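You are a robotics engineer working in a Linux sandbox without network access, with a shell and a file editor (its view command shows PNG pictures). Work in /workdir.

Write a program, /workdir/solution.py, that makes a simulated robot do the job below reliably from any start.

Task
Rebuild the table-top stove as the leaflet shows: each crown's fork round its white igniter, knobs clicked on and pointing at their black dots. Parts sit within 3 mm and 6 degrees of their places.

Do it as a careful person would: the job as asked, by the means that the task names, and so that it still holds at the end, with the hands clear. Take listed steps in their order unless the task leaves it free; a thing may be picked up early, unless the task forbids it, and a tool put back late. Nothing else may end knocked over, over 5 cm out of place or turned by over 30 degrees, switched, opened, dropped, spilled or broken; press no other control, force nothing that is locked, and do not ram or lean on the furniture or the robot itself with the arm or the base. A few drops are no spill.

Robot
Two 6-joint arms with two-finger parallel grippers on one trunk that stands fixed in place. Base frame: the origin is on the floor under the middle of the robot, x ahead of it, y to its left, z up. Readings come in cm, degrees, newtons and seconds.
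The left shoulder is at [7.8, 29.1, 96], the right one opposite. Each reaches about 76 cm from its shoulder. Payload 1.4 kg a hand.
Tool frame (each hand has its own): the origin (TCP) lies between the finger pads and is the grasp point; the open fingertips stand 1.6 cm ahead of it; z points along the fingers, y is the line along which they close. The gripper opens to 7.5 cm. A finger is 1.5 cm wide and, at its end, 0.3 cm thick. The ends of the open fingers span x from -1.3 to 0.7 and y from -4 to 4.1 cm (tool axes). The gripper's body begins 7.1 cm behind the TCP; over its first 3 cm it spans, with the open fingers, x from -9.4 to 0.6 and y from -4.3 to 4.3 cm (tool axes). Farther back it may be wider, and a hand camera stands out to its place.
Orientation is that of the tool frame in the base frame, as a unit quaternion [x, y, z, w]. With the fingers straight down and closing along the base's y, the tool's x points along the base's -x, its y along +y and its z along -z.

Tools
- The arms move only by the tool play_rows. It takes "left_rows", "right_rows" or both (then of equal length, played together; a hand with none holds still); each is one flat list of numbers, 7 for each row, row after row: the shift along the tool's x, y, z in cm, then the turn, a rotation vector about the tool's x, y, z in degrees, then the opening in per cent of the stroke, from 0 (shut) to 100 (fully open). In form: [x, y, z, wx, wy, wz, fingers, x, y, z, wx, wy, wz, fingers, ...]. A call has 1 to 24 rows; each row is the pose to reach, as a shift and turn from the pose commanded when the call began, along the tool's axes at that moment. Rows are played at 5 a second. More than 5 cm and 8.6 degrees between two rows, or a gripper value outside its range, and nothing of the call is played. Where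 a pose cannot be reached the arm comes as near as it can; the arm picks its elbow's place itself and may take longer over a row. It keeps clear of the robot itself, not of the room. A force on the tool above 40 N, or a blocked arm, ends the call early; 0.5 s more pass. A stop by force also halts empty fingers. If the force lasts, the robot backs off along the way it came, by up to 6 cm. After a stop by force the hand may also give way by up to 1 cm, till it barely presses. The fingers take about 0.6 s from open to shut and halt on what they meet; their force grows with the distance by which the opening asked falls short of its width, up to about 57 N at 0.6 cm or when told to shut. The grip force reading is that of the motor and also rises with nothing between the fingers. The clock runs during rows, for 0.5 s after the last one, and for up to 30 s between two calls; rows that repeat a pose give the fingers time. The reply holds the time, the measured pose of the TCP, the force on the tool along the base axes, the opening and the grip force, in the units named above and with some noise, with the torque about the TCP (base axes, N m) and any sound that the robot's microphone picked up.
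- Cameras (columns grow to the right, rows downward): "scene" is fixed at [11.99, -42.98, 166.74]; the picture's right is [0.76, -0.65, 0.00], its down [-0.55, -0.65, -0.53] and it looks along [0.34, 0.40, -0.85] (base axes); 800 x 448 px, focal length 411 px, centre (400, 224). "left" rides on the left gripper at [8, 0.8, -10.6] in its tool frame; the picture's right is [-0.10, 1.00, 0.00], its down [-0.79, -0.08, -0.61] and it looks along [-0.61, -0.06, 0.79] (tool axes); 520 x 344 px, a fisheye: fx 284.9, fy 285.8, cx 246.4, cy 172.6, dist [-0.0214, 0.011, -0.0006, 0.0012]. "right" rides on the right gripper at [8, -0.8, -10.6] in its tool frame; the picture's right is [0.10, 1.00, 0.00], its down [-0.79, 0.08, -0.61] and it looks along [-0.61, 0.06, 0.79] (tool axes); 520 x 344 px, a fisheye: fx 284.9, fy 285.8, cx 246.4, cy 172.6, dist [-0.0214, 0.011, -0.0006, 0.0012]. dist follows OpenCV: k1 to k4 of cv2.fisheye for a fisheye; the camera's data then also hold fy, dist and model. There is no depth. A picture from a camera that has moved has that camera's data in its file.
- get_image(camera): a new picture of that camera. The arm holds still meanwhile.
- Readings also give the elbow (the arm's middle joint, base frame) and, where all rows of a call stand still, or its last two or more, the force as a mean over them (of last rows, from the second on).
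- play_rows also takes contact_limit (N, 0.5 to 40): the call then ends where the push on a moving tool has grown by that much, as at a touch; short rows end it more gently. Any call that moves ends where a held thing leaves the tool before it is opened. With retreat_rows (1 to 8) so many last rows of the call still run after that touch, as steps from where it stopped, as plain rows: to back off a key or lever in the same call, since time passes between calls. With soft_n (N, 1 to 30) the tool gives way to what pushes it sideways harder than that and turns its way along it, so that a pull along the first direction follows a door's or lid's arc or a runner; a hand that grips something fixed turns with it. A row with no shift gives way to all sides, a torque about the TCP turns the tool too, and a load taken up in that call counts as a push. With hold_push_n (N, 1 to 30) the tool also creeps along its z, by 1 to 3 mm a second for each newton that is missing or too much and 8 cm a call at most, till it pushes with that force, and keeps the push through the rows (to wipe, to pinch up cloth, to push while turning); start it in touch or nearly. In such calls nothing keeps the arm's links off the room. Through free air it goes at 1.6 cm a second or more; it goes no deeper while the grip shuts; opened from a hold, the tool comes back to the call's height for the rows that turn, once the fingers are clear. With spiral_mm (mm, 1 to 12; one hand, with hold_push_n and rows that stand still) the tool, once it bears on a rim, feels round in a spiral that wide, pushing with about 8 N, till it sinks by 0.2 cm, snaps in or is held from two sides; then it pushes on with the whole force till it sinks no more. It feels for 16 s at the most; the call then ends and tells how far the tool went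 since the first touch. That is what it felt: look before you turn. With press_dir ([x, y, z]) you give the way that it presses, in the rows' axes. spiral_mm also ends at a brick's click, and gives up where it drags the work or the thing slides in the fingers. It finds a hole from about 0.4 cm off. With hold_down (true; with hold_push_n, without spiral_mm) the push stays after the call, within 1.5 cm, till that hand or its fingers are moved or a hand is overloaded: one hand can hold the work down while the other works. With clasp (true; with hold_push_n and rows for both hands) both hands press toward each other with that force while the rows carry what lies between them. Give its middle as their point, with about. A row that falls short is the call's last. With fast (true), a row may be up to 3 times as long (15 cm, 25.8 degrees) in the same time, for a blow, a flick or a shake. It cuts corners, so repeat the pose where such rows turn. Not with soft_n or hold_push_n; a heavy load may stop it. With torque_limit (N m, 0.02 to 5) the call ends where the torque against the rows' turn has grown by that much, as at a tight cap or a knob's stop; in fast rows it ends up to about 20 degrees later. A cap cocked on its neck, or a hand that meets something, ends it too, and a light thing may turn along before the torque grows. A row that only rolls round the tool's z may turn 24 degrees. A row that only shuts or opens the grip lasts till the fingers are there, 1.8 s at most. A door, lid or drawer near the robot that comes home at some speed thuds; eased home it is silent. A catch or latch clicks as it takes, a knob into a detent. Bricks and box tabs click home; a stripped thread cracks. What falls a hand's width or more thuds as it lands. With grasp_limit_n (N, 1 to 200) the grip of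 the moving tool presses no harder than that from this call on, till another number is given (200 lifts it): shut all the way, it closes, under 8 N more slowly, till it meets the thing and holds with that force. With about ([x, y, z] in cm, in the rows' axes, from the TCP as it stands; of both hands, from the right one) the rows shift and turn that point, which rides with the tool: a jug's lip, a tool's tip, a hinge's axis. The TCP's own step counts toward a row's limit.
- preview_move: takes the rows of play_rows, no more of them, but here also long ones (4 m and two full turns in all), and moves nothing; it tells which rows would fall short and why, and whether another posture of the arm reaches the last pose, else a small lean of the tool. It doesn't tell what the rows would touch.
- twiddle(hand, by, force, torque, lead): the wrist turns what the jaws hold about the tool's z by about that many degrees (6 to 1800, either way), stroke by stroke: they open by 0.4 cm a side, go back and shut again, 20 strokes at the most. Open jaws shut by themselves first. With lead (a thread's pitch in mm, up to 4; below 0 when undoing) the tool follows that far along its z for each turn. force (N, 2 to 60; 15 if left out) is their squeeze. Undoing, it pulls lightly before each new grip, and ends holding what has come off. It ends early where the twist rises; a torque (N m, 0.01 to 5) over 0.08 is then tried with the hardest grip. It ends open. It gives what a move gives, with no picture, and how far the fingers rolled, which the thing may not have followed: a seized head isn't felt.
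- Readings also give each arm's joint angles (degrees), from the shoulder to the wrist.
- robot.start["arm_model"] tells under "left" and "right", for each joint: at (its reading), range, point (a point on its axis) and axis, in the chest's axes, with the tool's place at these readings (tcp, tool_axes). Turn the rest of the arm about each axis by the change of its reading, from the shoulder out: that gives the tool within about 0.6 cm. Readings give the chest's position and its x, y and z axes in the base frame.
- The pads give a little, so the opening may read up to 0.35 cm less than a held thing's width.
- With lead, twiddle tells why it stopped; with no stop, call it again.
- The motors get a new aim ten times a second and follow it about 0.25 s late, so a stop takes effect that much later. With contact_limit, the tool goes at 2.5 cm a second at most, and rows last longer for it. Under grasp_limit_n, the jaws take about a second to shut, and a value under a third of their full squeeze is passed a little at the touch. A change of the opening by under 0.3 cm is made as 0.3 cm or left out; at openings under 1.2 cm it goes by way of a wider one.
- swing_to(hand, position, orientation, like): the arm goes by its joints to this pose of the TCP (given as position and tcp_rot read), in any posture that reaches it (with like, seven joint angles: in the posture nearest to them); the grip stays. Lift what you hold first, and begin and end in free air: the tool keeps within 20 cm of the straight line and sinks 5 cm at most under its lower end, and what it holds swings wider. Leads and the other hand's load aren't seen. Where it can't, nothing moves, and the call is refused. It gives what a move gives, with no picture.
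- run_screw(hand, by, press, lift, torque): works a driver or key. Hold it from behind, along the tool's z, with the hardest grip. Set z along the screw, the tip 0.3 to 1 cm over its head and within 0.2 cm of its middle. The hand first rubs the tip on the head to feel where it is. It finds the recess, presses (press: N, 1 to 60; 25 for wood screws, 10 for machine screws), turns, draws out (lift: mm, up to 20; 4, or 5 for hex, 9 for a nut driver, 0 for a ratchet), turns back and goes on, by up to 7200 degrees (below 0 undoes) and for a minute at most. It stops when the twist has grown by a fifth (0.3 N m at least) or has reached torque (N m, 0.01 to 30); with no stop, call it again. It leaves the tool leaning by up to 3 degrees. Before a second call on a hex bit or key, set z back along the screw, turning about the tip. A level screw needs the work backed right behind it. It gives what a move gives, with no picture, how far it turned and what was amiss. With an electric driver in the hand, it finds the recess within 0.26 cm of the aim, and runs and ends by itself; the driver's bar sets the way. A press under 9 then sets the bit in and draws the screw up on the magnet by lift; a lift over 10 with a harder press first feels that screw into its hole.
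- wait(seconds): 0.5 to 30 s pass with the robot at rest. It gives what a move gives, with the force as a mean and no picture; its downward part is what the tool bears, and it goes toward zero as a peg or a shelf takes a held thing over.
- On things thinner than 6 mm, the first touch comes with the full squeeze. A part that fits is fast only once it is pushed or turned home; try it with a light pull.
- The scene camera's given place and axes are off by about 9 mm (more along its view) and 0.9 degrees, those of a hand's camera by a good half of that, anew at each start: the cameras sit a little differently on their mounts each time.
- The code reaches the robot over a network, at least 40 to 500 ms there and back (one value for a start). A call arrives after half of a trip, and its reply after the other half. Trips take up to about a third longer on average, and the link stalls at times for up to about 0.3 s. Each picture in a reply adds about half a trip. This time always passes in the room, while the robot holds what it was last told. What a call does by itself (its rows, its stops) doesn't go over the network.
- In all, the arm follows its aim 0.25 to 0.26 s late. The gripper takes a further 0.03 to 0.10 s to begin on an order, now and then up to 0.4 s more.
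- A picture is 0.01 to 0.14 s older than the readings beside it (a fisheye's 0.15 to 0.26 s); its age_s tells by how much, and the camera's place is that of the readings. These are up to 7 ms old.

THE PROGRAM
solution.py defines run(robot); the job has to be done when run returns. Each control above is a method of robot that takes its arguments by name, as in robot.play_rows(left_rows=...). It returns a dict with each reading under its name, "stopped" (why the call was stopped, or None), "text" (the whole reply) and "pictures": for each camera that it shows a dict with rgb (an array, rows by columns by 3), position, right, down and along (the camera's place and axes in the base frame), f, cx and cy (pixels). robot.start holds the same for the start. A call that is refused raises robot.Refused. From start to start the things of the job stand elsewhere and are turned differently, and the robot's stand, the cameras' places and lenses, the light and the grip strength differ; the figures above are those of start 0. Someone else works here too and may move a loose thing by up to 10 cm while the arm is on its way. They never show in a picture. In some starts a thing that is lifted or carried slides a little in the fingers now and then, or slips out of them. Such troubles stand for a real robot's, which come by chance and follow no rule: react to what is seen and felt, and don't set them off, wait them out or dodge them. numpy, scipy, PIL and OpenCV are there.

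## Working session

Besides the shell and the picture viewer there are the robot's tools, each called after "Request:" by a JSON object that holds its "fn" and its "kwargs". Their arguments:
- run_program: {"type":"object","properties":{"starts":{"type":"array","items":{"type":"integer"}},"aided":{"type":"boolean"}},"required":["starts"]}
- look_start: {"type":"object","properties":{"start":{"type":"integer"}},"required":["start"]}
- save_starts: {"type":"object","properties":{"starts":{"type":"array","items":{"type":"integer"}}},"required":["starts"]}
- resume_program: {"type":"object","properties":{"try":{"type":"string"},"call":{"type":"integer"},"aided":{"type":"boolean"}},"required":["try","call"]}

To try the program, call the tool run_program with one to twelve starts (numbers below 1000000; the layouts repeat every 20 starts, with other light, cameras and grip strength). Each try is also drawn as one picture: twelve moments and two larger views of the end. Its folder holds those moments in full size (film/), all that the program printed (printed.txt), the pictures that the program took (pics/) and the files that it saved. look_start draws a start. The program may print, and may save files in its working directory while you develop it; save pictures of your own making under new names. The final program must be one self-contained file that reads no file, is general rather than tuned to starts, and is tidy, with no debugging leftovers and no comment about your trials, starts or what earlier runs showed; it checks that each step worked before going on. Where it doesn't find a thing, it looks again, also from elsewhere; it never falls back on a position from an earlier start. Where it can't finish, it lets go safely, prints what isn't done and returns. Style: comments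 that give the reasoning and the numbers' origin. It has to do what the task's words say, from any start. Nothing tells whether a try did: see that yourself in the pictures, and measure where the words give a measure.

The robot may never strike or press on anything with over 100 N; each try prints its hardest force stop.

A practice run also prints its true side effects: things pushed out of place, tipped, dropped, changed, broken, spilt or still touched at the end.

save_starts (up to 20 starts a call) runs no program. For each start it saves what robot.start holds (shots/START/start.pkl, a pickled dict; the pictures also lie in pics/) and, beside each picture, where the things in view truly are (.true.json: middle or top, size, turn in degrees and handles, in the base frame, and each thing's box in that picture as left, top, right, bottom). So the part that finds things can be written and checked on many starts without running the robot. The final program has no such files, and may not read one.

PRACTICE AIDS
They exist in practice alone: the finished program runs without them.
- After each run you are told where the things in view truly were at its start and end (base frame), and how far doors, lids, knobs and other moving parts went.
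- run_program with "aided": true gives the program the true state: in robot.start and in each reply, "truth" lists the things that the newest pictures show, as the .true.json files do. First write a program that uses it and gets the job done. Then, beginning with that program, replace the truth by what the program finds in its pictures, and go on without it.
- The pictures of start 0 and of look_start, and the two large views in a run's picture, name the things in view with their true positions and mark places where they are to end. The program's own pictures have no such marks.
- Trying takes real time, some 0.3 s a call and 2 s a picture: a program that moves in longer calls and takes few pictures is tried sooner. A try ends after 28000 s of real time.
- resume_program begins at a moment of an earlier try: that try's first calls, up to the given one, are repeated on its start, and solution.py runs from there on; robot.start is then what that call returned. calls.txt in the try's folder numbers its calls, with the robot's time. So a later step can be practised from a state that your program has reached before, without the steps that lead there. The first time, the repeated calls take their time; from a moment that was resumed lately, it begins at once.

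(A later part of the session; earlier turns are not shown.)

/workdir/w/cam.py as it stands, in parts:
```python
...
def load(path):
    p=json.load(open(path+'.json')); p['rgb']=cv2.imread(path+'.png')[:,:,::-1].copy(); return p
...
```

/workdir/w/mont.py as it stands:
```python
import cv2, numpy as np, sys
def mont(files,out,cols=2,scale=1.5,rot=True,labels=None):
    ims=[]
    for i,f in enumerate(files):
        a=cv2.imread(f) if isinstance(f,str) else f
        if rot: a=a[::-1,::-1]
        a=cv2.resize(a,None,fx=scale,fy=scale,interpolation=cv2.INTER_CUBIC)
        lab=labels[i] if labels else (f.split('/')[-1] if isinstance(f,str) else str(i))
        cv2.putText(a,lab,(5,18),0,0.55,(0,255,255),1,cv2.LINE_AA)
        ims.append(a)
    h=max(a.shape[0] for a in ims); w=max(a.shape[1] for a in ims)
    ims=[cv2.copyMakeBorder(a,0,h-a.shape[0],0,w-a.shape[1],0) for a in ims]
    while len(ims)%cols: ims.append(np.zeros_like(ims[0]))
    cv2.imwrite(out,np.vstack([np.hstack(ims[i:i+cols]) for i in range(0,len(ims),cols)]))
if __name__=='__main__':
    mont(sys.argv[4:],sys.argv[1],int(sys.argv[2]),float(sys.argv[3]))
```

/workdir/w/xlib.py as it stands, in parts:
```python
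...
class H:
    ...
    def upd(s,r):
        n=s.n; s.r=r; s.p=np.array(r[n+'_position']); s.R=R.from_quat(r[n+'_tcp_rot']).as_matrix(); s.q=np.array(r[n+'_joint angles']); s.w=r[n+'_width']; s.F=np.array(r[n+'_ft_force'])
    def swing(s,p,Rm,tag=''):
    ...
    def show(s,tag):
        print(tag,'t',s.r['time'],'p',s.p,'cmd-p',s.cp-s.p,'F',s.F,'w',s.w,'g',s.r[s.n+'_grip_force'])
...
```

```bash
mkdir -p /workdir/src; cd /workdir/src; cat > 00_head.py <<'EOF'
import cv2
import numpy as np
from scipy.ndimage import gaussian_filter1d
from scipy.spatial import ConvexHull
from scipy.spatial.transform import Rotation
EOF
cat > 10_geom.py <<'EOF'


# ----------------------------------------------------------------------------------------------
# Poses: 4 x 4 matrices, lengths in cm, angles in degrees.
# ----------------------------------------------------------------------------------------------

def pose(position=(0, 0, 0), axes=None):
    T = np.eye(4)
    T[:3, 3] = position
    if axes is not None:
        T[:3, :3] = axes
    return T


def turn(x=0.0, y=0.0, z=0.0):
    """The rotation matrix of a rotation vector."""
    return cv2.Rodrigues(np.radians([x, y, z]))[0]


def upright(x, y, z, yaw=0.0):
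    return pose((x, y, z), turn(z=yaw))


def inverse(T):
    return pose(-T[:3, :3].T @ T[:3, 3], T[:3, :3].T)


def carry(T, points):
    return np.asarray(points, float) @ T[:3, :3].T + T[:3, 3]


def step(v):
    """The pose that a small shift (3) and turn (3) stand for."""
    return pose(v[:3], turn(*v[3:]))


def unstep(T):
    return np.r_[T[:3, 3], Rotation.from_matrix(T[:3, :3]).as_rotvec(degrees=True)]


def shifted(T, by):
    return pose(by) @ T


def yaw_of(T):
    return np.degrees(np.arctan2(T[1, 0], T[0, 0]))


def lean_of(T):
    return np.degrees(np.arccos(np.clip(T[2, 2], -1, 1)))


def wrap(angle, period=360.0):
    return (angle + period / 2) % period - period / 2


def norm(v):
    return np.linalg.norm(v, axis=-1)


def bearing(v):
    return np.degrees(np.arctan2(v[1], v[0]))


def level(angle):
    """The level unit vector with this bearing."""
    return np.array([np.cos(np.radians(angle)), np.sin(np.radians(angle)), 0.0])


# ----------------------------------------------------------------------------------------------
# Shapes: convex solids (for what hides and what touches) and the edges that a camera sees.
# ----------------------------------------------------------------------------------------------

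class Shape:
    SPACING = 0.25  # between the samples on an edge: about 5 pixels at the grasp point

    def __init__(self):
        self.solids, self.corners, self.walls = [], [], []
        self.points, self.tangents, self.insides = np.zeros((3, 0, 3))
        self.labels = np.zeros(0, object)

    def solid(self, corners):
        planes = ConvexHull(corners).equations
        self.solids.append(planes[np.unique(planes.round(4) + 0.0, axis=0, return_index=True)[1]])
        self.corners.append(np.asarray(corners, float))

    def box(self, low, high, place=np.eye(4)):
        self.solid(carry(place, [(x, y, z) for x, _, _ in (low, high) for _, y, _ in (low, high)
                                 for _, _, z in (low, high)]))

    def add(self, points, tangents, label):
        self.points = np.vstack([self.points, points])
        self.tangents = np.vstack([self.tangents, tangents])
        self.labels = np.r_[self.labels, np.full(len(points), label, object)]

    def line(self, a, b, label='', count=None):
        a, b = np.asarray(a, float), np.asarray(b, float)
        count = count or max(2, round(norm(b - a) / self.SPACING))
        share = (np.arange(count)[:, None] + 0.5) / count
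        self.add(a + share * (b - a), np.tile((b - a) / norm(b - a), (count, 1)), label)

    def circle(self, x, y, z, radius, label='', count=None):
        count = count or max(12, round(2 * np.pi * radius / self.SPACING))
        a = (np.arange(count) + 0.5) * 2 * np.pi / count
        self.add(np.c_[x + radius * np.cos(a), y + radius * np.sin(a), np.full(count, z)],
                 np.c_[-np.sin(a), np.cos(a), 0 * a], label)

    def lathe(self, x, y, profile, label='', circles=None, walls=(0,), counts=None):
        """A convex solid of revolution from its (radius, height) corners, foot first."""
        a = np.arange(16) * np.pi / 8
        self.solid(np.vstack([np.c_[x + r * np.cos(a), y + r * np.sin(a), np.full(16, z)] for r, z in profile]))
        for i in range(len(profile)) if circles is None else circles:
            self.circle(x, y, profile[i][1], profile[i][0], f'{label}{i}', counts)
        self.walls += [(x, y, *profile[i], *profile[i + 1], f'{label} wall') for i in walls]

    def edges(self, eye):
        """Points, tangents and labels of all creases, and of the round walls' outlines from eye."""
        P, T, L = [self.points], [self.tangents], [self.labels]
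        share = np.array([[0.15], [0.38], [0.62], [0.85]])
        for x, y, r0, z0, r1, z1, label in self.walls:
            away = eye[:2] - (x, y)
            reach = r0 + (r1 - r0) * (eye[2] - z0) / (z1 - z0)
            half = np.degrees(np.arccos(np.clip(reach / norm(away), -1, 1)))
            for side in (-1, 1):
                out = level(bearing(away) + side * half)
                a, b = (x, y, z0) + r0 * out, (x, y, z1) + r1 * out
                P.append(a + share * (b - a))
                T.append(np.tile(side * (b - a) / norm(b - a), (4, 1)))
                L.append(np.full(4, label, object))
        return np.vstack(P), np.vstack(T), np.concatenate(L)

    def hides(self, eye, points, grow):
        """Which points have one of the solids, grown by so much, between them and the eye."""
        hidden = np.zeros(len(points), bool)
        rays = eye - points
        for planes in self.solids:
            outside = points @ planes[:, :3].T + planes[:, 3] - grow
            rate = rays @ planes[:, :3].T
            crossing = -outside / np.where(np.abs(rate) < 1e-9, 1e-9, rate)
            enters = np.where(rate < -1e-9, crossing, 0).max(1)
            leaves = np.where(rate < -1e-9, 1, crossing).min(1)
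            hidden |= np.maximum(enters, 0) < np.minimum(leaves, 1)
        return hidden

    def distance(self, points):
        """A lower bound of each point's distance from the solids; negative inside."""
        return np.min([(points @ p[:, :3].T + p[:, 3]).max(-1) for p in self.solids], axis=0)
EOF
cat > 20_vision.py <<'EOF'


# ----------------------------------------------------------------------------------------------
# Pictures, and fitting shapes to their edges.
# ----------------------------------------------------------------------------------------------

class View:
    """A picture with its lens, and the camera's pose in the room as far as it is known."""

    def __init__(self, picture):
        self.image = picture['rgb'].astype(np.float32)
        self.focal = np.array([picture['f'], picture.get('fy', picture['f'])])
        self.centre = np.array([picture['cx'], picture['cy']])
        self.bend = picture.get('dist') if picture.get('model') == 'fisheye' else None
        axes = np.array([picture['right'], picture['down'], picture['along']]).T
        self.told = pose(picture['position'], Rotation.from_matrix(axes).as_matrix())
        self.pose = self.told
        self.blockers = []  # (shape, pose in the camera's frame) of what may hide a thing

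    def pixels(self, points):
        """Where points in the camera's frame show."""
        x, z = points[..., :2], points[..., 2:]
        if self.bend is None:
            return x / np.maximum(z, 1e-3) * self.focal + self.centre
        r = norm(x)[..., None] + 1e-9
        t = np.arctan2(r, z)
        t = t * np.polyval([*self.bend[::-1], 1], np.minimum(t, 1.3) ** 2)
        return x * t / r * self.focal + self.centre

    def inside(self, uv, margin):
        size = np.array(self.image.shape[1::-1])
        return ((uv > margin) & (uv < size - 1 - margin)).all(-1)

    def sample(self, uv, image=None):
        flat = uv.reshape(-1, uv.shape[-2], 2).astype(np.float32)
        image = self.image if image is None else image
        out = cv2.remap(image, flat[..., 0], flat[..., 1], cv2.INTER_LINEAR, borderMode=cv2.BORDER_REPLICATE)
        return out.reshape(uv.shape[:-1] + image.shape[2:])

    def free(self, points, but=None, grow=0.15):
        """Which points (camera's frame) are in the picture and not behind something."""
        free = self.inside(self.pixels(points), 4)
        for shape, T in self.blockers:
            if shape is not but and free.any():
                back = inverse(T)
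                free[free] = ~shape.hides(back[:3, 3], carry(back, points[free]), grow)
        return free

    def visible_edges(self, shape, T):
        """The samples of a shape, at T in the camera's frame, that can be seen."""
        eye = inverse(T)[:3, 3]
        P, tangents, labels = shape.edges(eye)
        keep = self.free(carry(T, P), but=shape)
        keep[keep] = ~shape.hides(eye, P[keep], -0.02)
        P, tangents, labels = P[keep], tangents[keep], labels[keep]
        uv = self.pixels(carry(T, P))
        along = self.pixels(carry(T, P + 0.01 * tangents)) - uv
        along /= norm(along)[:, None] + 1e-12
        return P, uv, along[:, ::-1] * (1, -1), labels

    def steps_across(self, uv, normals, reach):
        """Colour steps on a line of +-reach pixels across each sample: offsets, heights, colours."""
        s = np.arange(-reach - 2, reach + 2.01, 0.5)
        line = uv[:, None] + s[:, None] * normals[:, None]
        along = normals[:, None, ::-1] * (1, -1)
        colours = sum(self.sample(line + k * along) for k in (-1.2, 0, 1.2)) / 3
        slope = gaussian_filter1d(colours, 1.3, axis=1, order=1) * 2
        g = norm(slope)
        before, here, after = g[:, 2:-4], g[:, 3:-3], g[:, 4:-2]
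        peak = (here > before) & (here >= after)
        offset = s[3:-3] + 0.25 * (before - after) / np.minimum(before - 2 * here + after, -1e-6)
        best = np.argsort(-here * peak, axis=1)[:, :max(2, int(reach * 0.6))]
        rows = np.arange(len(uv))[:, None]
        return (offset * peak)[rows, best], (here * peak)[rows, best], slope[:, 3:-3][rows, best]


class Match:
    """What fit() found: the parameters, their covariance, and how well the edges bear them out."""

    def __init__(self, x, covariance, support, count, score):
        self.x, self.covariance, self.support, self.count, self.score = x, covariance, support, count, score


def gather(terms, x, reach):
    """Edge candidates near each visible sample, and how the samples move with the parameters."""
    J, offsets, weights, owners = [], [], [], []
    for i, (view, shape, place) in enumerate(terms):
        P, uv, normals, labels = view.visible_edges(shape, place(x))
        if not len(P):
            continue
        J.append(np.stack([((view.pixels(carry(place(x + d), P)) - uv) * normals).sum(1) / 1e-3
                           for d in np.eye(len(x)) * 1e-3], axis=1))
        offset, height, colour = view.steps_across(uv, normals, reach)
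        offsets.append(offset)
        weights.append(height ** 2 / (height ** 2 + 5.0 ** 2))
        owners.append(np.full(len(P), i))
    return [np.concatenate(a) for a in (J, offsets, weights, owners)] if J else None


def settle(J, offsets, weights, pull, x, starts, widths):
    """Soft matching of samples to candidates, narrowed step by step, from several starts at once."""
    d = starts - x
    for width in widths:
        miss = offsets - (d @ J.T)[..., None]
        near = weights * np.exp(-0.5 * (miss / width) ** 2)
        total = near.sum(-1) + 0.25
        sure = near.sum(-1) / total
        noise = max(width, 1.0) ** 2
        H = (J.T * sure[:, None]) @ J / noise + pull
        g = ((near * offsets).sum(-1) / total) @ J / noise - pull @ x
        d = np.linalg.solve(H, g[..., None])[..., 0]
    score = np.log(total / 0.25).sum(1) - 0.5 * (((x + d) @ pull) * (x + d)).sum(1)
    best = score.argmax()
    return x + d[best], H[best], near[best].max(-1), score[best]


def fit(terms, prior, reach=8, tries=12):
    """Fits parameters x, zero but for the prior (covariance or deviations), to edges in pictures.

    Each term is (view, shape, place), where place(x) is the shape's pose in the camera's frame.
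    """
    prior = np.diag(np.square(prior)) if np.ndim(prior) == 1 else prior
    pull = np.linalg.inv(prior)
    x = np.zeros(len(pull))
    for wide in (True, False, False):
        found = gather(terms, x, reach if wide else 3)
        if found is None:
            return Match(x, prior, np.zeros(len(terms)), np.zeros(len(terms)), 0.0)
        J, offsets, weights, owners = found
        starts, widths = x[None], (1.0, 0.8, 0.7, 0.7)
        if wide:
            starts = np.random.default_rng(0).standard_normal((tries, len(x))) @ np.linalg.cholesky(prior).T
            starts *= np.minimum(1, 0.5 * reach / (np.sqrt(((starts @ J.T) ** 2).mean(1, keepdims=True)) + 1e-9))
            starts[0] = 0
            widths = np.geomspace(max(reach / 3.5, 1.0), 0.8, 10)
        x, H, near, score = settle(J, offsets, weights, pull, x, starts, widths)
    count = np.bincount(owners, minlength=len(terms))
    support = np.bincount(owners, near, len(terms)) / np.maximum(count, 1)
    return Match(x, np.linalg.inv(H), support, count, score)
EOF
cat > ../w/core.py <<'EOF'
import glob,os,sys,pickle
for f in sorted(glob.glob('/workdir/src/[0-9]*.py')): exec(compile(open(f).read(),f,'exec'))
np.set_printoptions(precision=2,suppress=True,linewidth=220)
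from mont import mont
def draw(view,items,scale=3,crop=None):
    im=cv2.resize(view.image.astype(np.uint8)[:,:,::-1],None,fx=scale,fy=scale,interpolation=cv2.INTER_CUBIC)
    cols=[(0,255,0),(255,0,255),(255,255,0),(0,255,255)]
    for i,(shape,T) in enumerate(items):
        P,uv,n,l=view.visible_edges(shape,T)
        for u in uv: cv2.circle(im,tuple(np.round(((u+0.5)*scale-0.5)*8).astype(int)),6 if scale>=2 else 3,cols[i%4],-1,cv2.LINE_AA,3)
    if crop is not None:
        x0,y0,x1,y1=[int(c*scale) for c in crop]; im=im[max(y0,0):y1,max(x0,0):x1]
    return im
EOF
cat > ../w/cal1.py <<'EOF'
from core import *
G0=dict(hx=11,hy=21.5,bev=0.15,H=4.6,pitch=14.1,bx=2.95,pr=5.25,pz1=0.35,pr2=5.0,pz2=0.6,bL=1.45,bM=0.6,bR=1.0,bz1=1.35,bch=0.12,bz2=1.5,jr=0.2,iL=3.5,iM=2.6,iR=3.05,ir=0.2,dx=-5.05,dr=0.27,sx=-7.7,wr=1.2,wz=0.1,sr=0.3,sz=1.25)
def stove(G):
    s=Shape(); g=type('G',(),G)
    s.solid([(a*(g.hx-i),b*(g.hy-i),z) for a in(-1,1) for b in(-1,1) for i,z in((g.bev,0),(0,-g.bev),(0,-g.H))])
    for i,z,lab in((g.bev,0,'top'),(0,-g.bev,'rim'),(0,-g.H,'foot')):
        c=[(a*(g.hx-i),b*(g.hy-i),z) for a,b in((-1,-1),(1,-1),(1,1),(-1,1))]
        for k in range(4): s.line(c[k],c[(k+1)%4],lab+str(k),count=44 if k%2==0 else 86)
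    for n,y in(('L',g.pitch),('M',0),('R',-g.pitch)):
        s.lathe(g.bx,y,[(g.pr,0),(g.pr,g.pz1),(g.pr2,g.pz2)],'plate',walls=(),counts=100)
        b=G['b'+n]
        s.lathe(g.bx,y,[(b,g.pz2),(b,g.bz1),(b-g.bch,g.bz2)],'boss',counts=24)
        s.circle(g.bx,y,g.bz2,g.jr,'jet',8)
        s.lathe(g.bx-G['i'+n],y,[(g.ir,g.pz2),(g.ir,1.8)],'ign',circles=())
        s.circle(g.dx,y,0,g.dr,'dot',12)
        s.lathe(g.sx,y,[(g.wr,0),(g.wr,g.wz)],'washer',circles=(1,),walls=(),counts=28)
        s.lathe(g.sx,y,[(g.sr,g.wz),(g.sr,g.sz-0.1),(g.sr-0.1,g.sz)],'spindle',circles=(2,),counts=8)
    return s
def hand(w):
    s=Shape()
    for sg in(-1,1):
        s.solid([(x,sg*(w/2+y),z) for x,y,z in[(0.7,0,1.6),(-0.8,0,1.6),(0.7,0.3,1.6),(-0.8,0.3,1.6),(0.7,0,-7),(0.7,2.3,-7),(-9,0,-7),(-9,2.3,-7)]])
    s.box((-9.4,-5.5,-12),(1.5,5.5,-6.5))
    return s
def views(run):
    out=[]
    for e in pickle.load(open(run+'/log.pkl','rb')):
        if 'pic' in e and e.get('hand'):
            v=View(e['pic']); h=e['hand']; r=e['r']; v.hand=h; v.tag=e['tag']; v.r=r; v.run=run
            v.tool=pose(r[h+'_position'],Rotation.from_quat(r[h+'_tcp_rot']).as_matrix()); v.q=np.array(r[h+'_joint angles']); v.w=r[h+'_width']
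            out.append(v)
    return out
def truth(run):
    return pickle.load(open(run+'/log.pkl','rb'))[0]['truth']
if __name__=='__main__':
    S=stove(G0); res={}
    for run in sorted(glob.glob('../runs/006_*')):
        t=truth(run)[0]; Ts=upright(*t['centre'][:2],78.6,t['yaw']+90)
        V=views(run); err={}
        for v in V:
            h=v.hand
            v.blockers=[(hand(v.w+-0.6),inverse(v.told)@v.tool),(hand(v.w+0.6),inverse(v.told)@v.tool)]
        for h in('left','right'):
            W=[v for v in V if v.hand==h]; order=[2,3,4,5,6,7,8,1,0,9,10,11,12,13,14,15,16]; E=np.eye(4)
            for k,i in enumerate(order):
                v=W[i]; mount=inverse(v.tool)@v.told
                def go(E,sig,reach,tries):
                    m=fit([(v,S,lambda x:inverse(v.tool@E@step(x)@mount)@Ts)],sig,reach,tries); return m.score,E@step(m.x),m
                if k==0:
                    rng=np.random.default_rng(1)
                    c=[go(step(rng.normal(size=6)*[.4,.4,.4,2.5,2.5,2.5]),np.array([.6]*3+[2]*3),20,12) for _ in range(12)]
                    E=max(c,key=lambda a:a[0])[1]; E0=E
                sc,E1,m=go(E0,np.array([.5]*3+[1.5]*3),16,40)
                sc,E1,m=go(E1,np.array([.3]*3+[1]*3),6,12)
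                v.pose=v.tool@E1@mount; res[run,h,v.tag]=v.pose
                if i in(2,4,6,0,12,14): print(run[-7:],h,v.tag,unstep(E1),m.support,m.count)
    pickle.dump(res,open('poses1.pkl','wb'))
EOF
cd ../w; time python3 cal1.py
```

```text
_start1 left v1 [ 0.06 -0.48 -1.27 -2.28 -2.14 -1.78] [0.63] [1136]
_start1 left v3 [-0.23 -0.71 -1.1  -1.58 -2.14 -1.61] [0.61] [998]
_start1 left v5 [ 0.02 -0.49 -1.25 -1.26 -2.81 -1.87] [0.65] [1157]
_start1 left high [ 0.1  -0.26 -1.05 -0.9  -2.89 -2.03] [0.64] [1244]
_start1 left v11 [-0.34  0.16 -0.89 -3.59  0.35 -1.74] [0.56] [449]
_start1 left v13 [-0.15 -0.33 -1.15 -2.19 -1.62 -1.56] [0.66] [764]
_start1 right v1 [ 0.02 -0.29 -0.36  1.24  0.27 -0.09] [0.63] [1247]
_start1 right v3 [ 0.02 -0.21 -0.17  0.7   0.5  -0.2 ] [0.57] [911]
_start1 right v5 [ 0.02 -0.65 -0.19  1.58  0.09 -0.23] [0.61] [1126]
_start1 right high [-0.18 -0.58 -0.35  1.62  0.09 -0.01] [0.67] [1294]
_start1 right v11 [ 0.31  0.01 -1.06 -1.    1.87 -0.15] [0.69] [375]
_start1 right v13 [ 0.1  -0.13 -0.25  0.79  0.52  0.79] [0.59] [647]
start13 left v1 [-0.27  0.22 -0.04 -0.65 -1.9  -0.73] [0.58] [1220]
start13 left v3 [-0.4   0.16 -0.07 -0.16 -1.8  -0.42] [0.56] [794]
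start13 left v5 [-0.25  0.22  0.02 -0.54 -1.67 -0.8 ] [0.57] [1102]
start13 left high [-0.33  0.22 -0.01 -0.15 -1.68 -0.9 ] [0.63] [1519]
start13 left v11 [ 0.08  0.09 -0.39 -0.78 -0.59 -0.48] [0.54] [420]
start13 left v13 [-0.36  1.13 -0.6  -0.76 -2.   -0.03] [0.56] [493]
start13 right v1 [-0.02  0.56 -0.12 -0.37 -1.03  0.61] [0.52] [1045]
start13 right v3 [-0.07  0.46 -0.05 -0.54 -0.98  0.25] [0.53] [1115]
start13 right v5 [-0.06  0.21  0.04 -0.53 -0.65  0.4 ] [0.6] [1050]
start13 right high [-0.08  0.54 -0.45 -0.38 -0.27  0.64] [0.57] [1214]
start13 right v11 [-0.57  0.51  0.3   0.12 -1.92  0.6 ] [0.55] [395]
start13 right v13 [-0.14  0.65 -0.16 -0.46 -1.    0.6 ] [0.57] [1018]
_start2 left v1 [ 0.95  0.5  -0.79  1.09  0.53  0.61] [0.52] [1204]
_start2 left v3 [ 0.88  0.45 -0.55  1.36  0.44  1.07] [0.52] [928]
_start2 left v5 [ 1.04  0.61 -0.6   0.84  1.18  0.55] [0.51] [1083]
_start2 left high [ 0.88  0.5  -0.57  1.28  1.06  0.31] [0.54] [1298]
_start2 left v11 [ 1.66  0.16 -0.94  2.11 -2.92  1.05] [0.49] [425]
_start2 left v13 [ 0.88  0.35 -0.67  0.86 -0.62  0.51] [0.47] [562]
_start2 right v1 [0.18 0.54 0.13 1.61 0.43 1.81] [0.6] [1101]
_start2 right v3 [0.19 0.59 0.26 1.19 0.71 1.79] [0.56] [1071]
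_start2 right v5 [0.17 0.24 0.23 1.64 0.35 1.75] [0.6] [1046]
_start2 right high [ 0.05  0.38 -0.04  1.87  0.25  1.96] [0.61] [1199]
_start2 right v11 [ 0.24  0.9  -0.27  0.59  2.53  2.47] [0.63] [322]
_start2 right v13 [0.12 0.94 0.23 1.08 0.95 2.23] [0.61] [910]
_start4 left v1 [ 0.98  0.07 -0.81 -0.41 -1.69  0.06] [0.56] [1241]
_start4 left v3 [ 0.86  0.12 -0.85 -0.12 -1.6   0.28] [0.57] [979]
_start4 left v5 [ 0.93  0.25 -0.77 -0.16 -1.54 -0.05] [0.54] [1123]
_start4 left high [ 0.95  0.24 -0.61  0.47 -1.78 -0.26] [0.57] [1328]
_start4 left v11 [ 1.02  0.35 -0.47 -1.44 -1.15  0.33] [0.49] [455]
_start4 left v13 [ 1.1   0.09 -1.07 -0.84 -2.03 -0.05] [0.55] [667]
_start4 right v1 [ 0.46 -0.63 -1.29  0.24 -1.69 -5.31] [0.58] [1190]
_start4 right v3 [ 0.35 -0.45 -0.89 -0.2  -2.23 -5.56] [0.57] [1139]
_start4 right v5 [ 0.53 -0.55 -0.91 -0.02 -1.88 -5.35] [0.54] [1025]
_start4 right high [ 0.55 -0.62 -0.7  -0.47 -2.4  -5.34] [0.61] [1341]
_start4 right v11 [ 0.54 -0.8  -1.15  0.15 -2.16 -5.47] [0.59] [455]
_start4 right v13 [ 0.35 -0.48 -0.98  0.02 -2.2  -5.22] [0.57] [949]
_start7 left v1 [ 0.6   0.15  0.42 -0.5   2.09 -1.8 ] [0.63] [913]
_start7 left v3 [ 0.78 -0.08  0.66 -0.47  2.06 -1.77] [0.62] [906]
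_start7 left v5 [ 0.7   0.49  0.71 -0.84  1.76 -1.33] [0.64] [974]
_start7 left high [ 0.52  0.57  0.12 -1.11  2.09 -1.84] [0.64] [954]
_start7 left v11 [ 0.65  0.14  0.82  0.83  1.1  -1.71] [0.68] [348]
_start7 left v13 [ 0.49 -0.2   0.69  0.07  2.17 -2.01] [0.69] [584]
_start7 right v1 [ 0.72 -0.58  1.34 -1.24  1.79  0.29] [0.58] [1079]
_start7 right v3 [ 0.97 -0.79  1.31 -0.63  1.66  0.18] [0.55] [927]
_start7 right v5 [ 0.65 -1.06  1.5  -0.43  2.42  0.11] [0.55] [1029]
_start7 right high [ 0.55 -0.47  1.28 -0.44  2.45  0.81] [0.55] [921]
_start7 right v11 [ 0.31 -0.63  1.66 -2.89 -1.7  -0.14] [0.59] [258]
_start7 right v13 [ 0.92 -0.11  1.35 -1.19  1.43  0.72] [0.54] [722]
_start9 left v1 [-0.11 -0.17  0.81 -2.99 -2.93 -2.3 ] [0.59] [838]
_start9 left v3 [ 0.05 -0.37  0.34 -3.04 -2.94 -2.41] [0.58] [1082]
_start9 left v5 [-0.13 -0.44  0.35 -2.54 -2.69 -2.98] [0.56] [801]
_start9 left high [-0.14 -0.27  0.22 -1.89 -3.06 -2.92] [0.55] [1021]
_start9 left v11 [-0.37  0.61  1.19 -4.6   0.69 -2.95] [0.65] [382]
_start9 left v13 [-0.27 -0.28  0.61 -3.04 -2.08 -2.14] [0.59] [730]
_start9 right v1 [ 0.24 -0.15  0.43 -1.   -0.99 -0.9 ] [0.58] [1186]
_start9 right v3 [ 0.4  -0.14  0.27 -0.78 -0.53 -0.94] [0.55] [930]
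_start9 right v5 [ 0.26 -0.18  0.26 -0.72 -0.26 -0.56] [0.53] [1118]
_start9 right high [ 0.52  0.    0.3  -1.52 -0.8  -0.74] [0.55] [1152]
_start9 right v11 [ 0.59  0.48 -0.31 -0.33 -0.26 -0.54] [0.56] [341]
_start9 right v13 [ 0.5  -0.48  0.09 -0.09 -0.95 -0.1 ] [0.51] [615]
real	0m30.997s
user	0m30.564s
sys	0m0.688s
```

```bash
cd /workdir/w; cat > gcal.py <<'EOF'
from core import *
def calib(items,make,G,free,iters=5,prior=None,reach=4,verbose=True,sig=0.15):
    """items: dicts with view, T (model in camera), W (6x6 prior information on model-frame step or None), T0"""
    for it in range(iters):
        S=make(G); Sp=[make({**G,k:G[k]+1e-3}) for k in free]
        Hs=np.eye(len(free))/sig**2; gs=np.zeros(len(free)); keep=[]; stats={}
        for o in items:
            v=o['view']; T=o['T']; eye=inverse(T)[:3,3]
            P,tn,lab=S.edges(eye)
            k=v.free(carry(T,P),but=o.get('but')); k[k]=~S.hides(eye,P[k],-0.02)
            if k.sum()<12: continue
            uv=v.pixels(carry(T,P[k])); al=v.pixels(carry(T,P[k]+0.01*tn[k]))-uv; al/=norm(al)[:,None]+1e-12; n=al[:,::-1]*(1,-1)
            Jp=np.stack([((v.pixels(carry(T@step(d),P[k]))-uv)*n).sum(1)/1e-3 for d in np.eye(6)*1e-3],1)
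            Jg=np.stack([((v.pixels(carry(T,s.edges(eye)[0][k]))-uv)*n).sum(1)/1e-3 for s in Sp],1)
            off,h,c=v.steps_across(uv,n,reach); w=h**2/(h**2+25)
            width=1.6 if it<iters//2 else 0.9
            near=w*np.exp(-0.5*(off/width)**2); tot=near.sum(1)+0.25; sure=near.sum(1)/tot; r=(near*off).sum(1)/(near.sum(1)+1e-9)
            W=o.get('W',np.eye(6)*1e-2); x0=unstep(inverse(o['T0'])@T) if 'T0' in o else np.zeros(6)
            A=(Jp.T*sure)@Jp+W; B=(Jp.T*sure)@Jg; a=(Jp.T*sure)@r-W@x0; Ai=np.linalg.inv(A)
            Hs+=(Jg.T*sure)@Jg-B.T@Ai@B; gs+=(Jg.T*sure)@r-B.T@Ai@a; keep.append((o,Ai,B,a))
            for l in set(lab[k]):
                m=lab[k]==l; stats.setdefault(l,[]).append((m.sum(),near[m].max(1).mean(),(sure[m]*r[m]).sum()/(sure[m].sum()+1e-9),(sure[m]*r[m]**2).sum()/(sure[m].sum()+1e-9)))
        d=np.linalg.solve(Hs,gs)
        for i,k in enumerate(free): G[k]+=d[i]
        for o,Ai,B,a in keep: o['T']=o['T']@step(Ai@(a-B@d))
        if verbose and (it%3==2 or it==iters-1): print(it,{k:round(float(G[k]),3) for k in free})
    if verbose:
        for l,a in sorted(stats.items()):
            a=np.array(a); n=a[:,0]; print(f'{l:14s} n {n.sum():6.0f} support {np.average(a[:,1],weights=n):.2f} bias {np.average(a[:,2],weights=n):.2f} viewsd {np.sqrt(np.average(a[:,2]**2,weights=n)):.2f} rms {np.sqrt(np.average(a[:,3],weights=n)):.2f}')
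    return G
EOF
cat > cal2.py <<'EOF'
from cal1 import *
from gcal import calib
res=pickle.load(open('poses1.pkl','rb')); items=[]
for run in sorted(glob.glob('../runs/006_*')):
    t=truth(run)[0]; Ts=upright(*t['centre'][:2],78.6,t['yaw']+90)
    for v in views(run):
        if v.tag not in('v1','v2','v3','v4','v5','v6','v7','v8','v9','high2'): continue
        v.blockers=[(hand(v.w+-0.6),inverse(v.told)@v.tool),(hand(v.w+0.6),inverse(v.told)@v.tool)]
        items.append(dict(view=v,T=inverse(res[run,v.hand,v.tag])@Ts))
G=dict(G0)
calib(items,stove,G,[k for k in G if k not in('hy',)],iters=12)
pickle.dump((G,{(o['view'].run,o['view'].hand,o['view'].tag):o['T'] for o in items}),open('g2.pkl','wb'))
S=stove(G)
sel=[o for o in items if o['view'].tag in('v2','v3')][::7][:4]
mont([draw(o['view'],[(S,o['T'])],2) for o in sel],'a.png',2,0.9)
EOF
time python3 cal2.py
```

```text
2 {'hx': 10.854, 'bev': 0.116, 'H': 4.655, 'pitch': 14.088, 'bx': 3.15, 'pr': 5.31, 'pz1': 0.328, 'pr2': 5.163, 'pz2': 0.558, 'bL': 1.472, 'bM': 0.716, 'bR': 1.113, 'bz1': 1.277, 'bch': 0.021, 'bz2': 1.367, 'jr': 0.2, 'iL': 3.577, 'iM': 2.624, 'iR': 3.072, 'ir': 0.17, 'dx': -4.898, 'dr': 0.222, 'sx': -7.532, 'wr': 1.214, 'wz': 0.147, 'sr': 0.259, 'sz': 1.28}
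5 {'hx': 10.851, 'bev': 0.103, 'H': 4.66, 'pitch': 14.093, 'bx': 3.171, 'pr': 5.323, 'pz1': 0.319, 'pr2': 5.186, 'pz2': 0.547, 'bL': 1.478, 'bM': 0.759, 'bR': 1.141, 'bz1': 1.241, 'bch': -0.004, 'bz2': 1.318, 'jr': 0.182, 'iL': 3.59, 'iM': 2.638, 'iR': 3.081, 'ir': 0.168, 'dx': -4.9, 'dr': 0.221, 'sx': -7.529, 'wr': 1.212, 'wz': 0.16, 'sr': 0.256, 'sz': 1.311}
8 {'hx': 10.905, 'bev': 0.143, 'H': 4.631, 'pitch': 14.079, 'bx': 3.116, 'pr': 5.353, 'pz1': 0.375, 'pr2': 5.129, 'pz2': 0.584, 'bL': 1.526, 'bM': 0.814, 'bR': 1.182, 'bz1': 1.21, 'bch': 0.006, 'bz2': 1.33, 'jr': 0.207, 'iL': 3.565, 'iM': 2.62, 'iR': 3.062, 'ir': 0.198, 'dx': -4.931, 'dr': 0.245, 'sx': -7.558, 'wr': 1.21, 'wz': 0.171, 'sr': 0.271, 'sz': 1.336}
11 {'hx': 10.902, 'bev': 0.16, 'H': 4.64, 'pitch': 14.071, 'bx': 3.105, 'pr': 5.351, 'pz1': 0.378, 'pr2': 5.122, 'pz2': 0.585, 'bL': 1.53, 'bM': 0.82, 'bR': 1.184, 'bz1': 1.209, 'bch': -0.046, 'bz2': 1.279, 'jr': 0.176, 'iL': 3.56, 'iM': 2.617, 'iR': 3.057, 'ir': 0.198, 'dx': -4.934, 'dr': 0.246, 'sx': -7.559, 'wr': 1.203, 'wz': 0.184, 'sr': 0.272, 'sz': 1.365}
boss wall      n   1634 support 0.62 bias 0.10 viewsd 0.29 rms 0.66
boss0          n   2921 support 0.57 bias -0.01 viewsd 0.15 rms 0.57
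boss1          n   1791 support 0.88 bias -0.01 viewsd 0.12 rms 0.37
boss2          n   5170 support 0.71 bias -0.20 viewsd 0.26 rms 0.60
dot            n   2906 support 0.83 bias 0.03 viewsd 0.16 rms 0.41
foot0          n    255 support 0.47 bias 0.14 viewsd 0.32 rms 0.68
foot2          n    441 support 0.43 bias 0.15 viewsd 0.57 rms 0.79
foot3          n   6749 support 0.45 bias -0.06 viewsd 0.32 rms 0.80
ign wall       n   1813 support 0.82 bias 0.01 viewsd 0.21 rms 0.49
jet            n   1732 support 0.42 bias 0.09 viewsd 0.28 rms 0.79
plate0         n  11133 support 0.86 bias 0.05 viewsd 0.16 rms 0.39
plate1         n  14796 support 0.78 bias 0.01 viewsd 0.10 rms 0.41
plate2         n  21022 support 0.68 bias -0.04 viewsd 0.13 rms 0.54
rim0           n   1115 support 0.69 bias -0.04 viewsd 0.54 rms 0.68
rim2           n   1428 support 0.67 bias 0.04 viewsd 0.36 rms 0.56
rim3           n   6649 support 0.74 bias 0.02 viewsd 0.40 rms 0.63
spindle wall   n   1950 support 0.75 bias 0.06 viewsd 0.21 rms 0.55
spindle2       n   1910 support 0.59 bias 0.04 viewsd 0.23 rms 0.73
top0           n   2695 support 0.74 bias -0.03 viewsd 0.33 rms 0.53
top1           n   4994 support 0.81 bias 0.03 viewsd 0.20 rms 0.40
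top2           n   3217 support 0.77 bias -0.03 viewsd 0.30 rms 0.48
top3           n   6682 support 0.56 bias 0.03 viewsd 0.43 rms 0.82
washer1        n   6552 support 0.64 bias 0.01 viewsd 0.11 rms 0.49
real	0m43.989s
user	0m48.280s
sys	0m0.412s
```

View /workdir/w/a.png

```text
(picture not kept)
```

```bash
cd /workdir/w; cat > cal3.py <<'EOF'
from cal1 import *
from gcal import calib
G,Ts=pickle.load(open('g2.pkl','rb')); items=[]
for run in sorted(glob.glob('../runs/006_*')):
    for v in views(run):
        if (run,v.hand,v.tag) not in Ts: continue
        v.blockers=[(hand(v.w+-0.6),inverse(v.told)@v.tool),(hand(v.w+0.6),inverse(v.told)@v.tool)]
        items.append(dict(view=v,T=Ts[run,v.hand,v.tag]@pose((0.1,0,0))))
G.update(hx=11,hy=21.5,bev=0.3,H=4.2,pitch=14.0,bx=3.0,dx=-5.0,sx=-7.6,bch=0.12,bz1=1.2,bz2=1.35,pr=5.33,pr2=5.1,pz2=0.6)
calib(items,stove,G,[k for k in G if k not in('pitch','bch','bz2')],iters=12)
pickle.dump((G,{(o['view'].run,o['view'].hand,o['view'].tag):o['T'] for o in items}),open('g3.pkl','wb'))
# mean rectified picture of the knob station
acc=[]
gx,gy=np.meshgrid(np.arange(-3.5,-12,-0.02),np.arange(5,-3,-0.02),indexing='ij')
for o in items:
  for y in(14,0,-14):
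    X=carry(o['T'],np.stack([gx,gy+y,0*gx],-1)); v=o['view']
    if norm(X[200,200])<19 and v.free(X[::20,::20].reshape(-1,3)).all(): acc.append(v.sample(v.pixels(X)))
print(len(acc)); m=np.median([a/a.mean()*130 for a in acc],0)
cv2.imwrite('a.png',cv2.resize(m[:,:,::-1].clip(0,255).astype(np.uint8),None,fx=2,fy=2))
EOF
time python3 cal3.py | tail -25
```

```text
11 {'hx': 10.851, 'hy': 21.428, 'bev': 0.195, 'H': 3.831, 'bx': 3.077, 'pr': 5.328, 'pz1': 0.368, 'pr2': 5.095, 'pz2': 0.574, 'bL': 1.535, 'bM': 0.833, 'bR': 1.194, 'bz1': 1.206, 'jr': 0.223, 'iL': 3.544, 'iM': 2.605, 'iR': 3.039, 'ir': 0.197, 'dx': -4.926, 'dr': 0.244, 'sx': -7.527, 'wr': 1.194, 'wz': 0.173, 'sr': 0.273, 'sz': 1.356}
boss wall      n   1736 support 0.63 bias 0.16 viewsd 0.30 rms 0.65
boss0          n   2945 support 0.57 bias 0.04 viewsd 0.15 rms 0.57
boss1          n   3534 support 0.86 bias -0.04 viewsd 0.12 rms 0.40
boss2          n   5151 support 0.63 bias -0.11 viewsd 0.20 rms 0.64
dot            n   2905 support 0.85 bias 0.03 viewsd 0.16 rms 0.39
foot0          n    262 support 0.49 bias -0.21 viewsd 0.44 rms 0.63
foot2          n    437 support 0.69 bias -0.06 viewsd 0.28 rms 0.43
foot3          n   6778 support 0.77 bias -0.01 viewsd 0.18 rms 0.35
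ign wall       n   1812 support 0.82 bias 0.01 viewsd 0.21 rms 0.49
jet            n   1727 support 0.49 bias -0.05 viewsd 0.20 rms 0.74
plate0         n  11141 support 0.86 bias 0.02 viewsd 0.16 rms 0.39
plate1         n  14846 support 0.78 bias 0.03 viewsd 0.10 rms 0.41
plate2         n  20991 support 0.68 bias -0.04 viewsd 0.12 rms 0.53
rim0           n   1118 support 0.77 bias 0.02 viewsd 0.39 rms 0.56
rim2           n   1425 support 0.72 bias -0.11 viewsd 0.30 rms 0.55
rim3           n   6645 support 0.76 bias 0.08 viewsd 0.38 rms 0.62
spindle wall   n   1957 support 0.76 bias 0.06 viewsd 0.22 rms 0.53
spindle2       n   1916 support 0.61 bias 0.05 viewsd 0.23 rms 0.70
top0           n   2695 support 0.73 bias 0.03 viewsd 0.35 rms 0.54
top1           n   4995 support 0.81 bias 0.03 viewsd 0.18 rms 0.40
top2           n   3218 support 0.77 bias 0.04 viewsd 0.25 rms 0.47
top3           n   6690 support 0.60 bias -0.00 viewsd 0.37 rms 0.78
washer1        n   6540 support 0.65 bias 0.00 viewsd 0.11 rms 0.48
6
real	0m41.888s
user	0m41.486s
sys	0m0.498s
```

View /workdir/w/a.png

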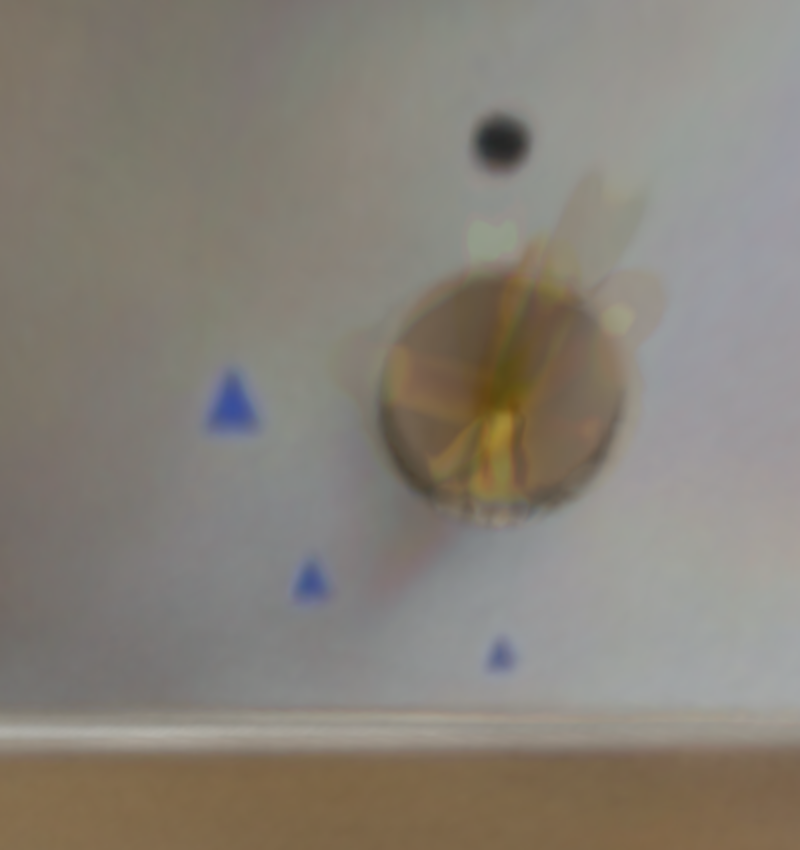

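```bash
cd /workdir/w; cat > crops.py <<'EOF'
from cal1 import *
res=pickle.load(open('poses1.pkl','rb')); C={}
for run in sorted(glob.glob('../runs/006_*')):
    T=truth(run)
    for v in views(run):
        v.pose=res[run,v.hand,v.tag]; v.blockers=[(hand(v.w),inverse(v.told)@v.tool)]
        for t in T[1:]:
            c=np.array(t['centre']); X=carry(inverse(v.pose),c); r=max(t['size'])/2
            if not v.free(carry(inverse(v.pose),c+r*np.array([[1,0,0],[-1,0,0],[0,1,0],[0,-1,0]]))).all(): continue
            el=np.degrees(np.arcsin((v.pose[2,3]-c[2])/norm(X)))
            C.setdefault(t['name'].split()[-1],[]).append((norm(X),el,v,v.pixels(X),r*1.35/norm(X)*285))
ims=[];lab=[]
for k,L in C.items():
    sel=sorted(L,key=lambda a:a[0])[:2]+sorted([a for a in L if a[0]<27],key=lambda a:a[1])[:3]
    for d,el,v,uv,s in sel:
        a=cv2.getRectSubPix(v.image.astype(np.uint8),(int(2*s),int(2*s)),tuple(map(float,uv)))
        ims.append(cv2.resize(a[:,:,::-1],(330,330),interpolation=cv2.INTER_CUBIC)); lab.append(f'{d:.0f} el {el:.0f}')
mont(ims,'a.png',5,1,labels=lab)
EOF
python3 crops.py
```

```text
(no output)
```

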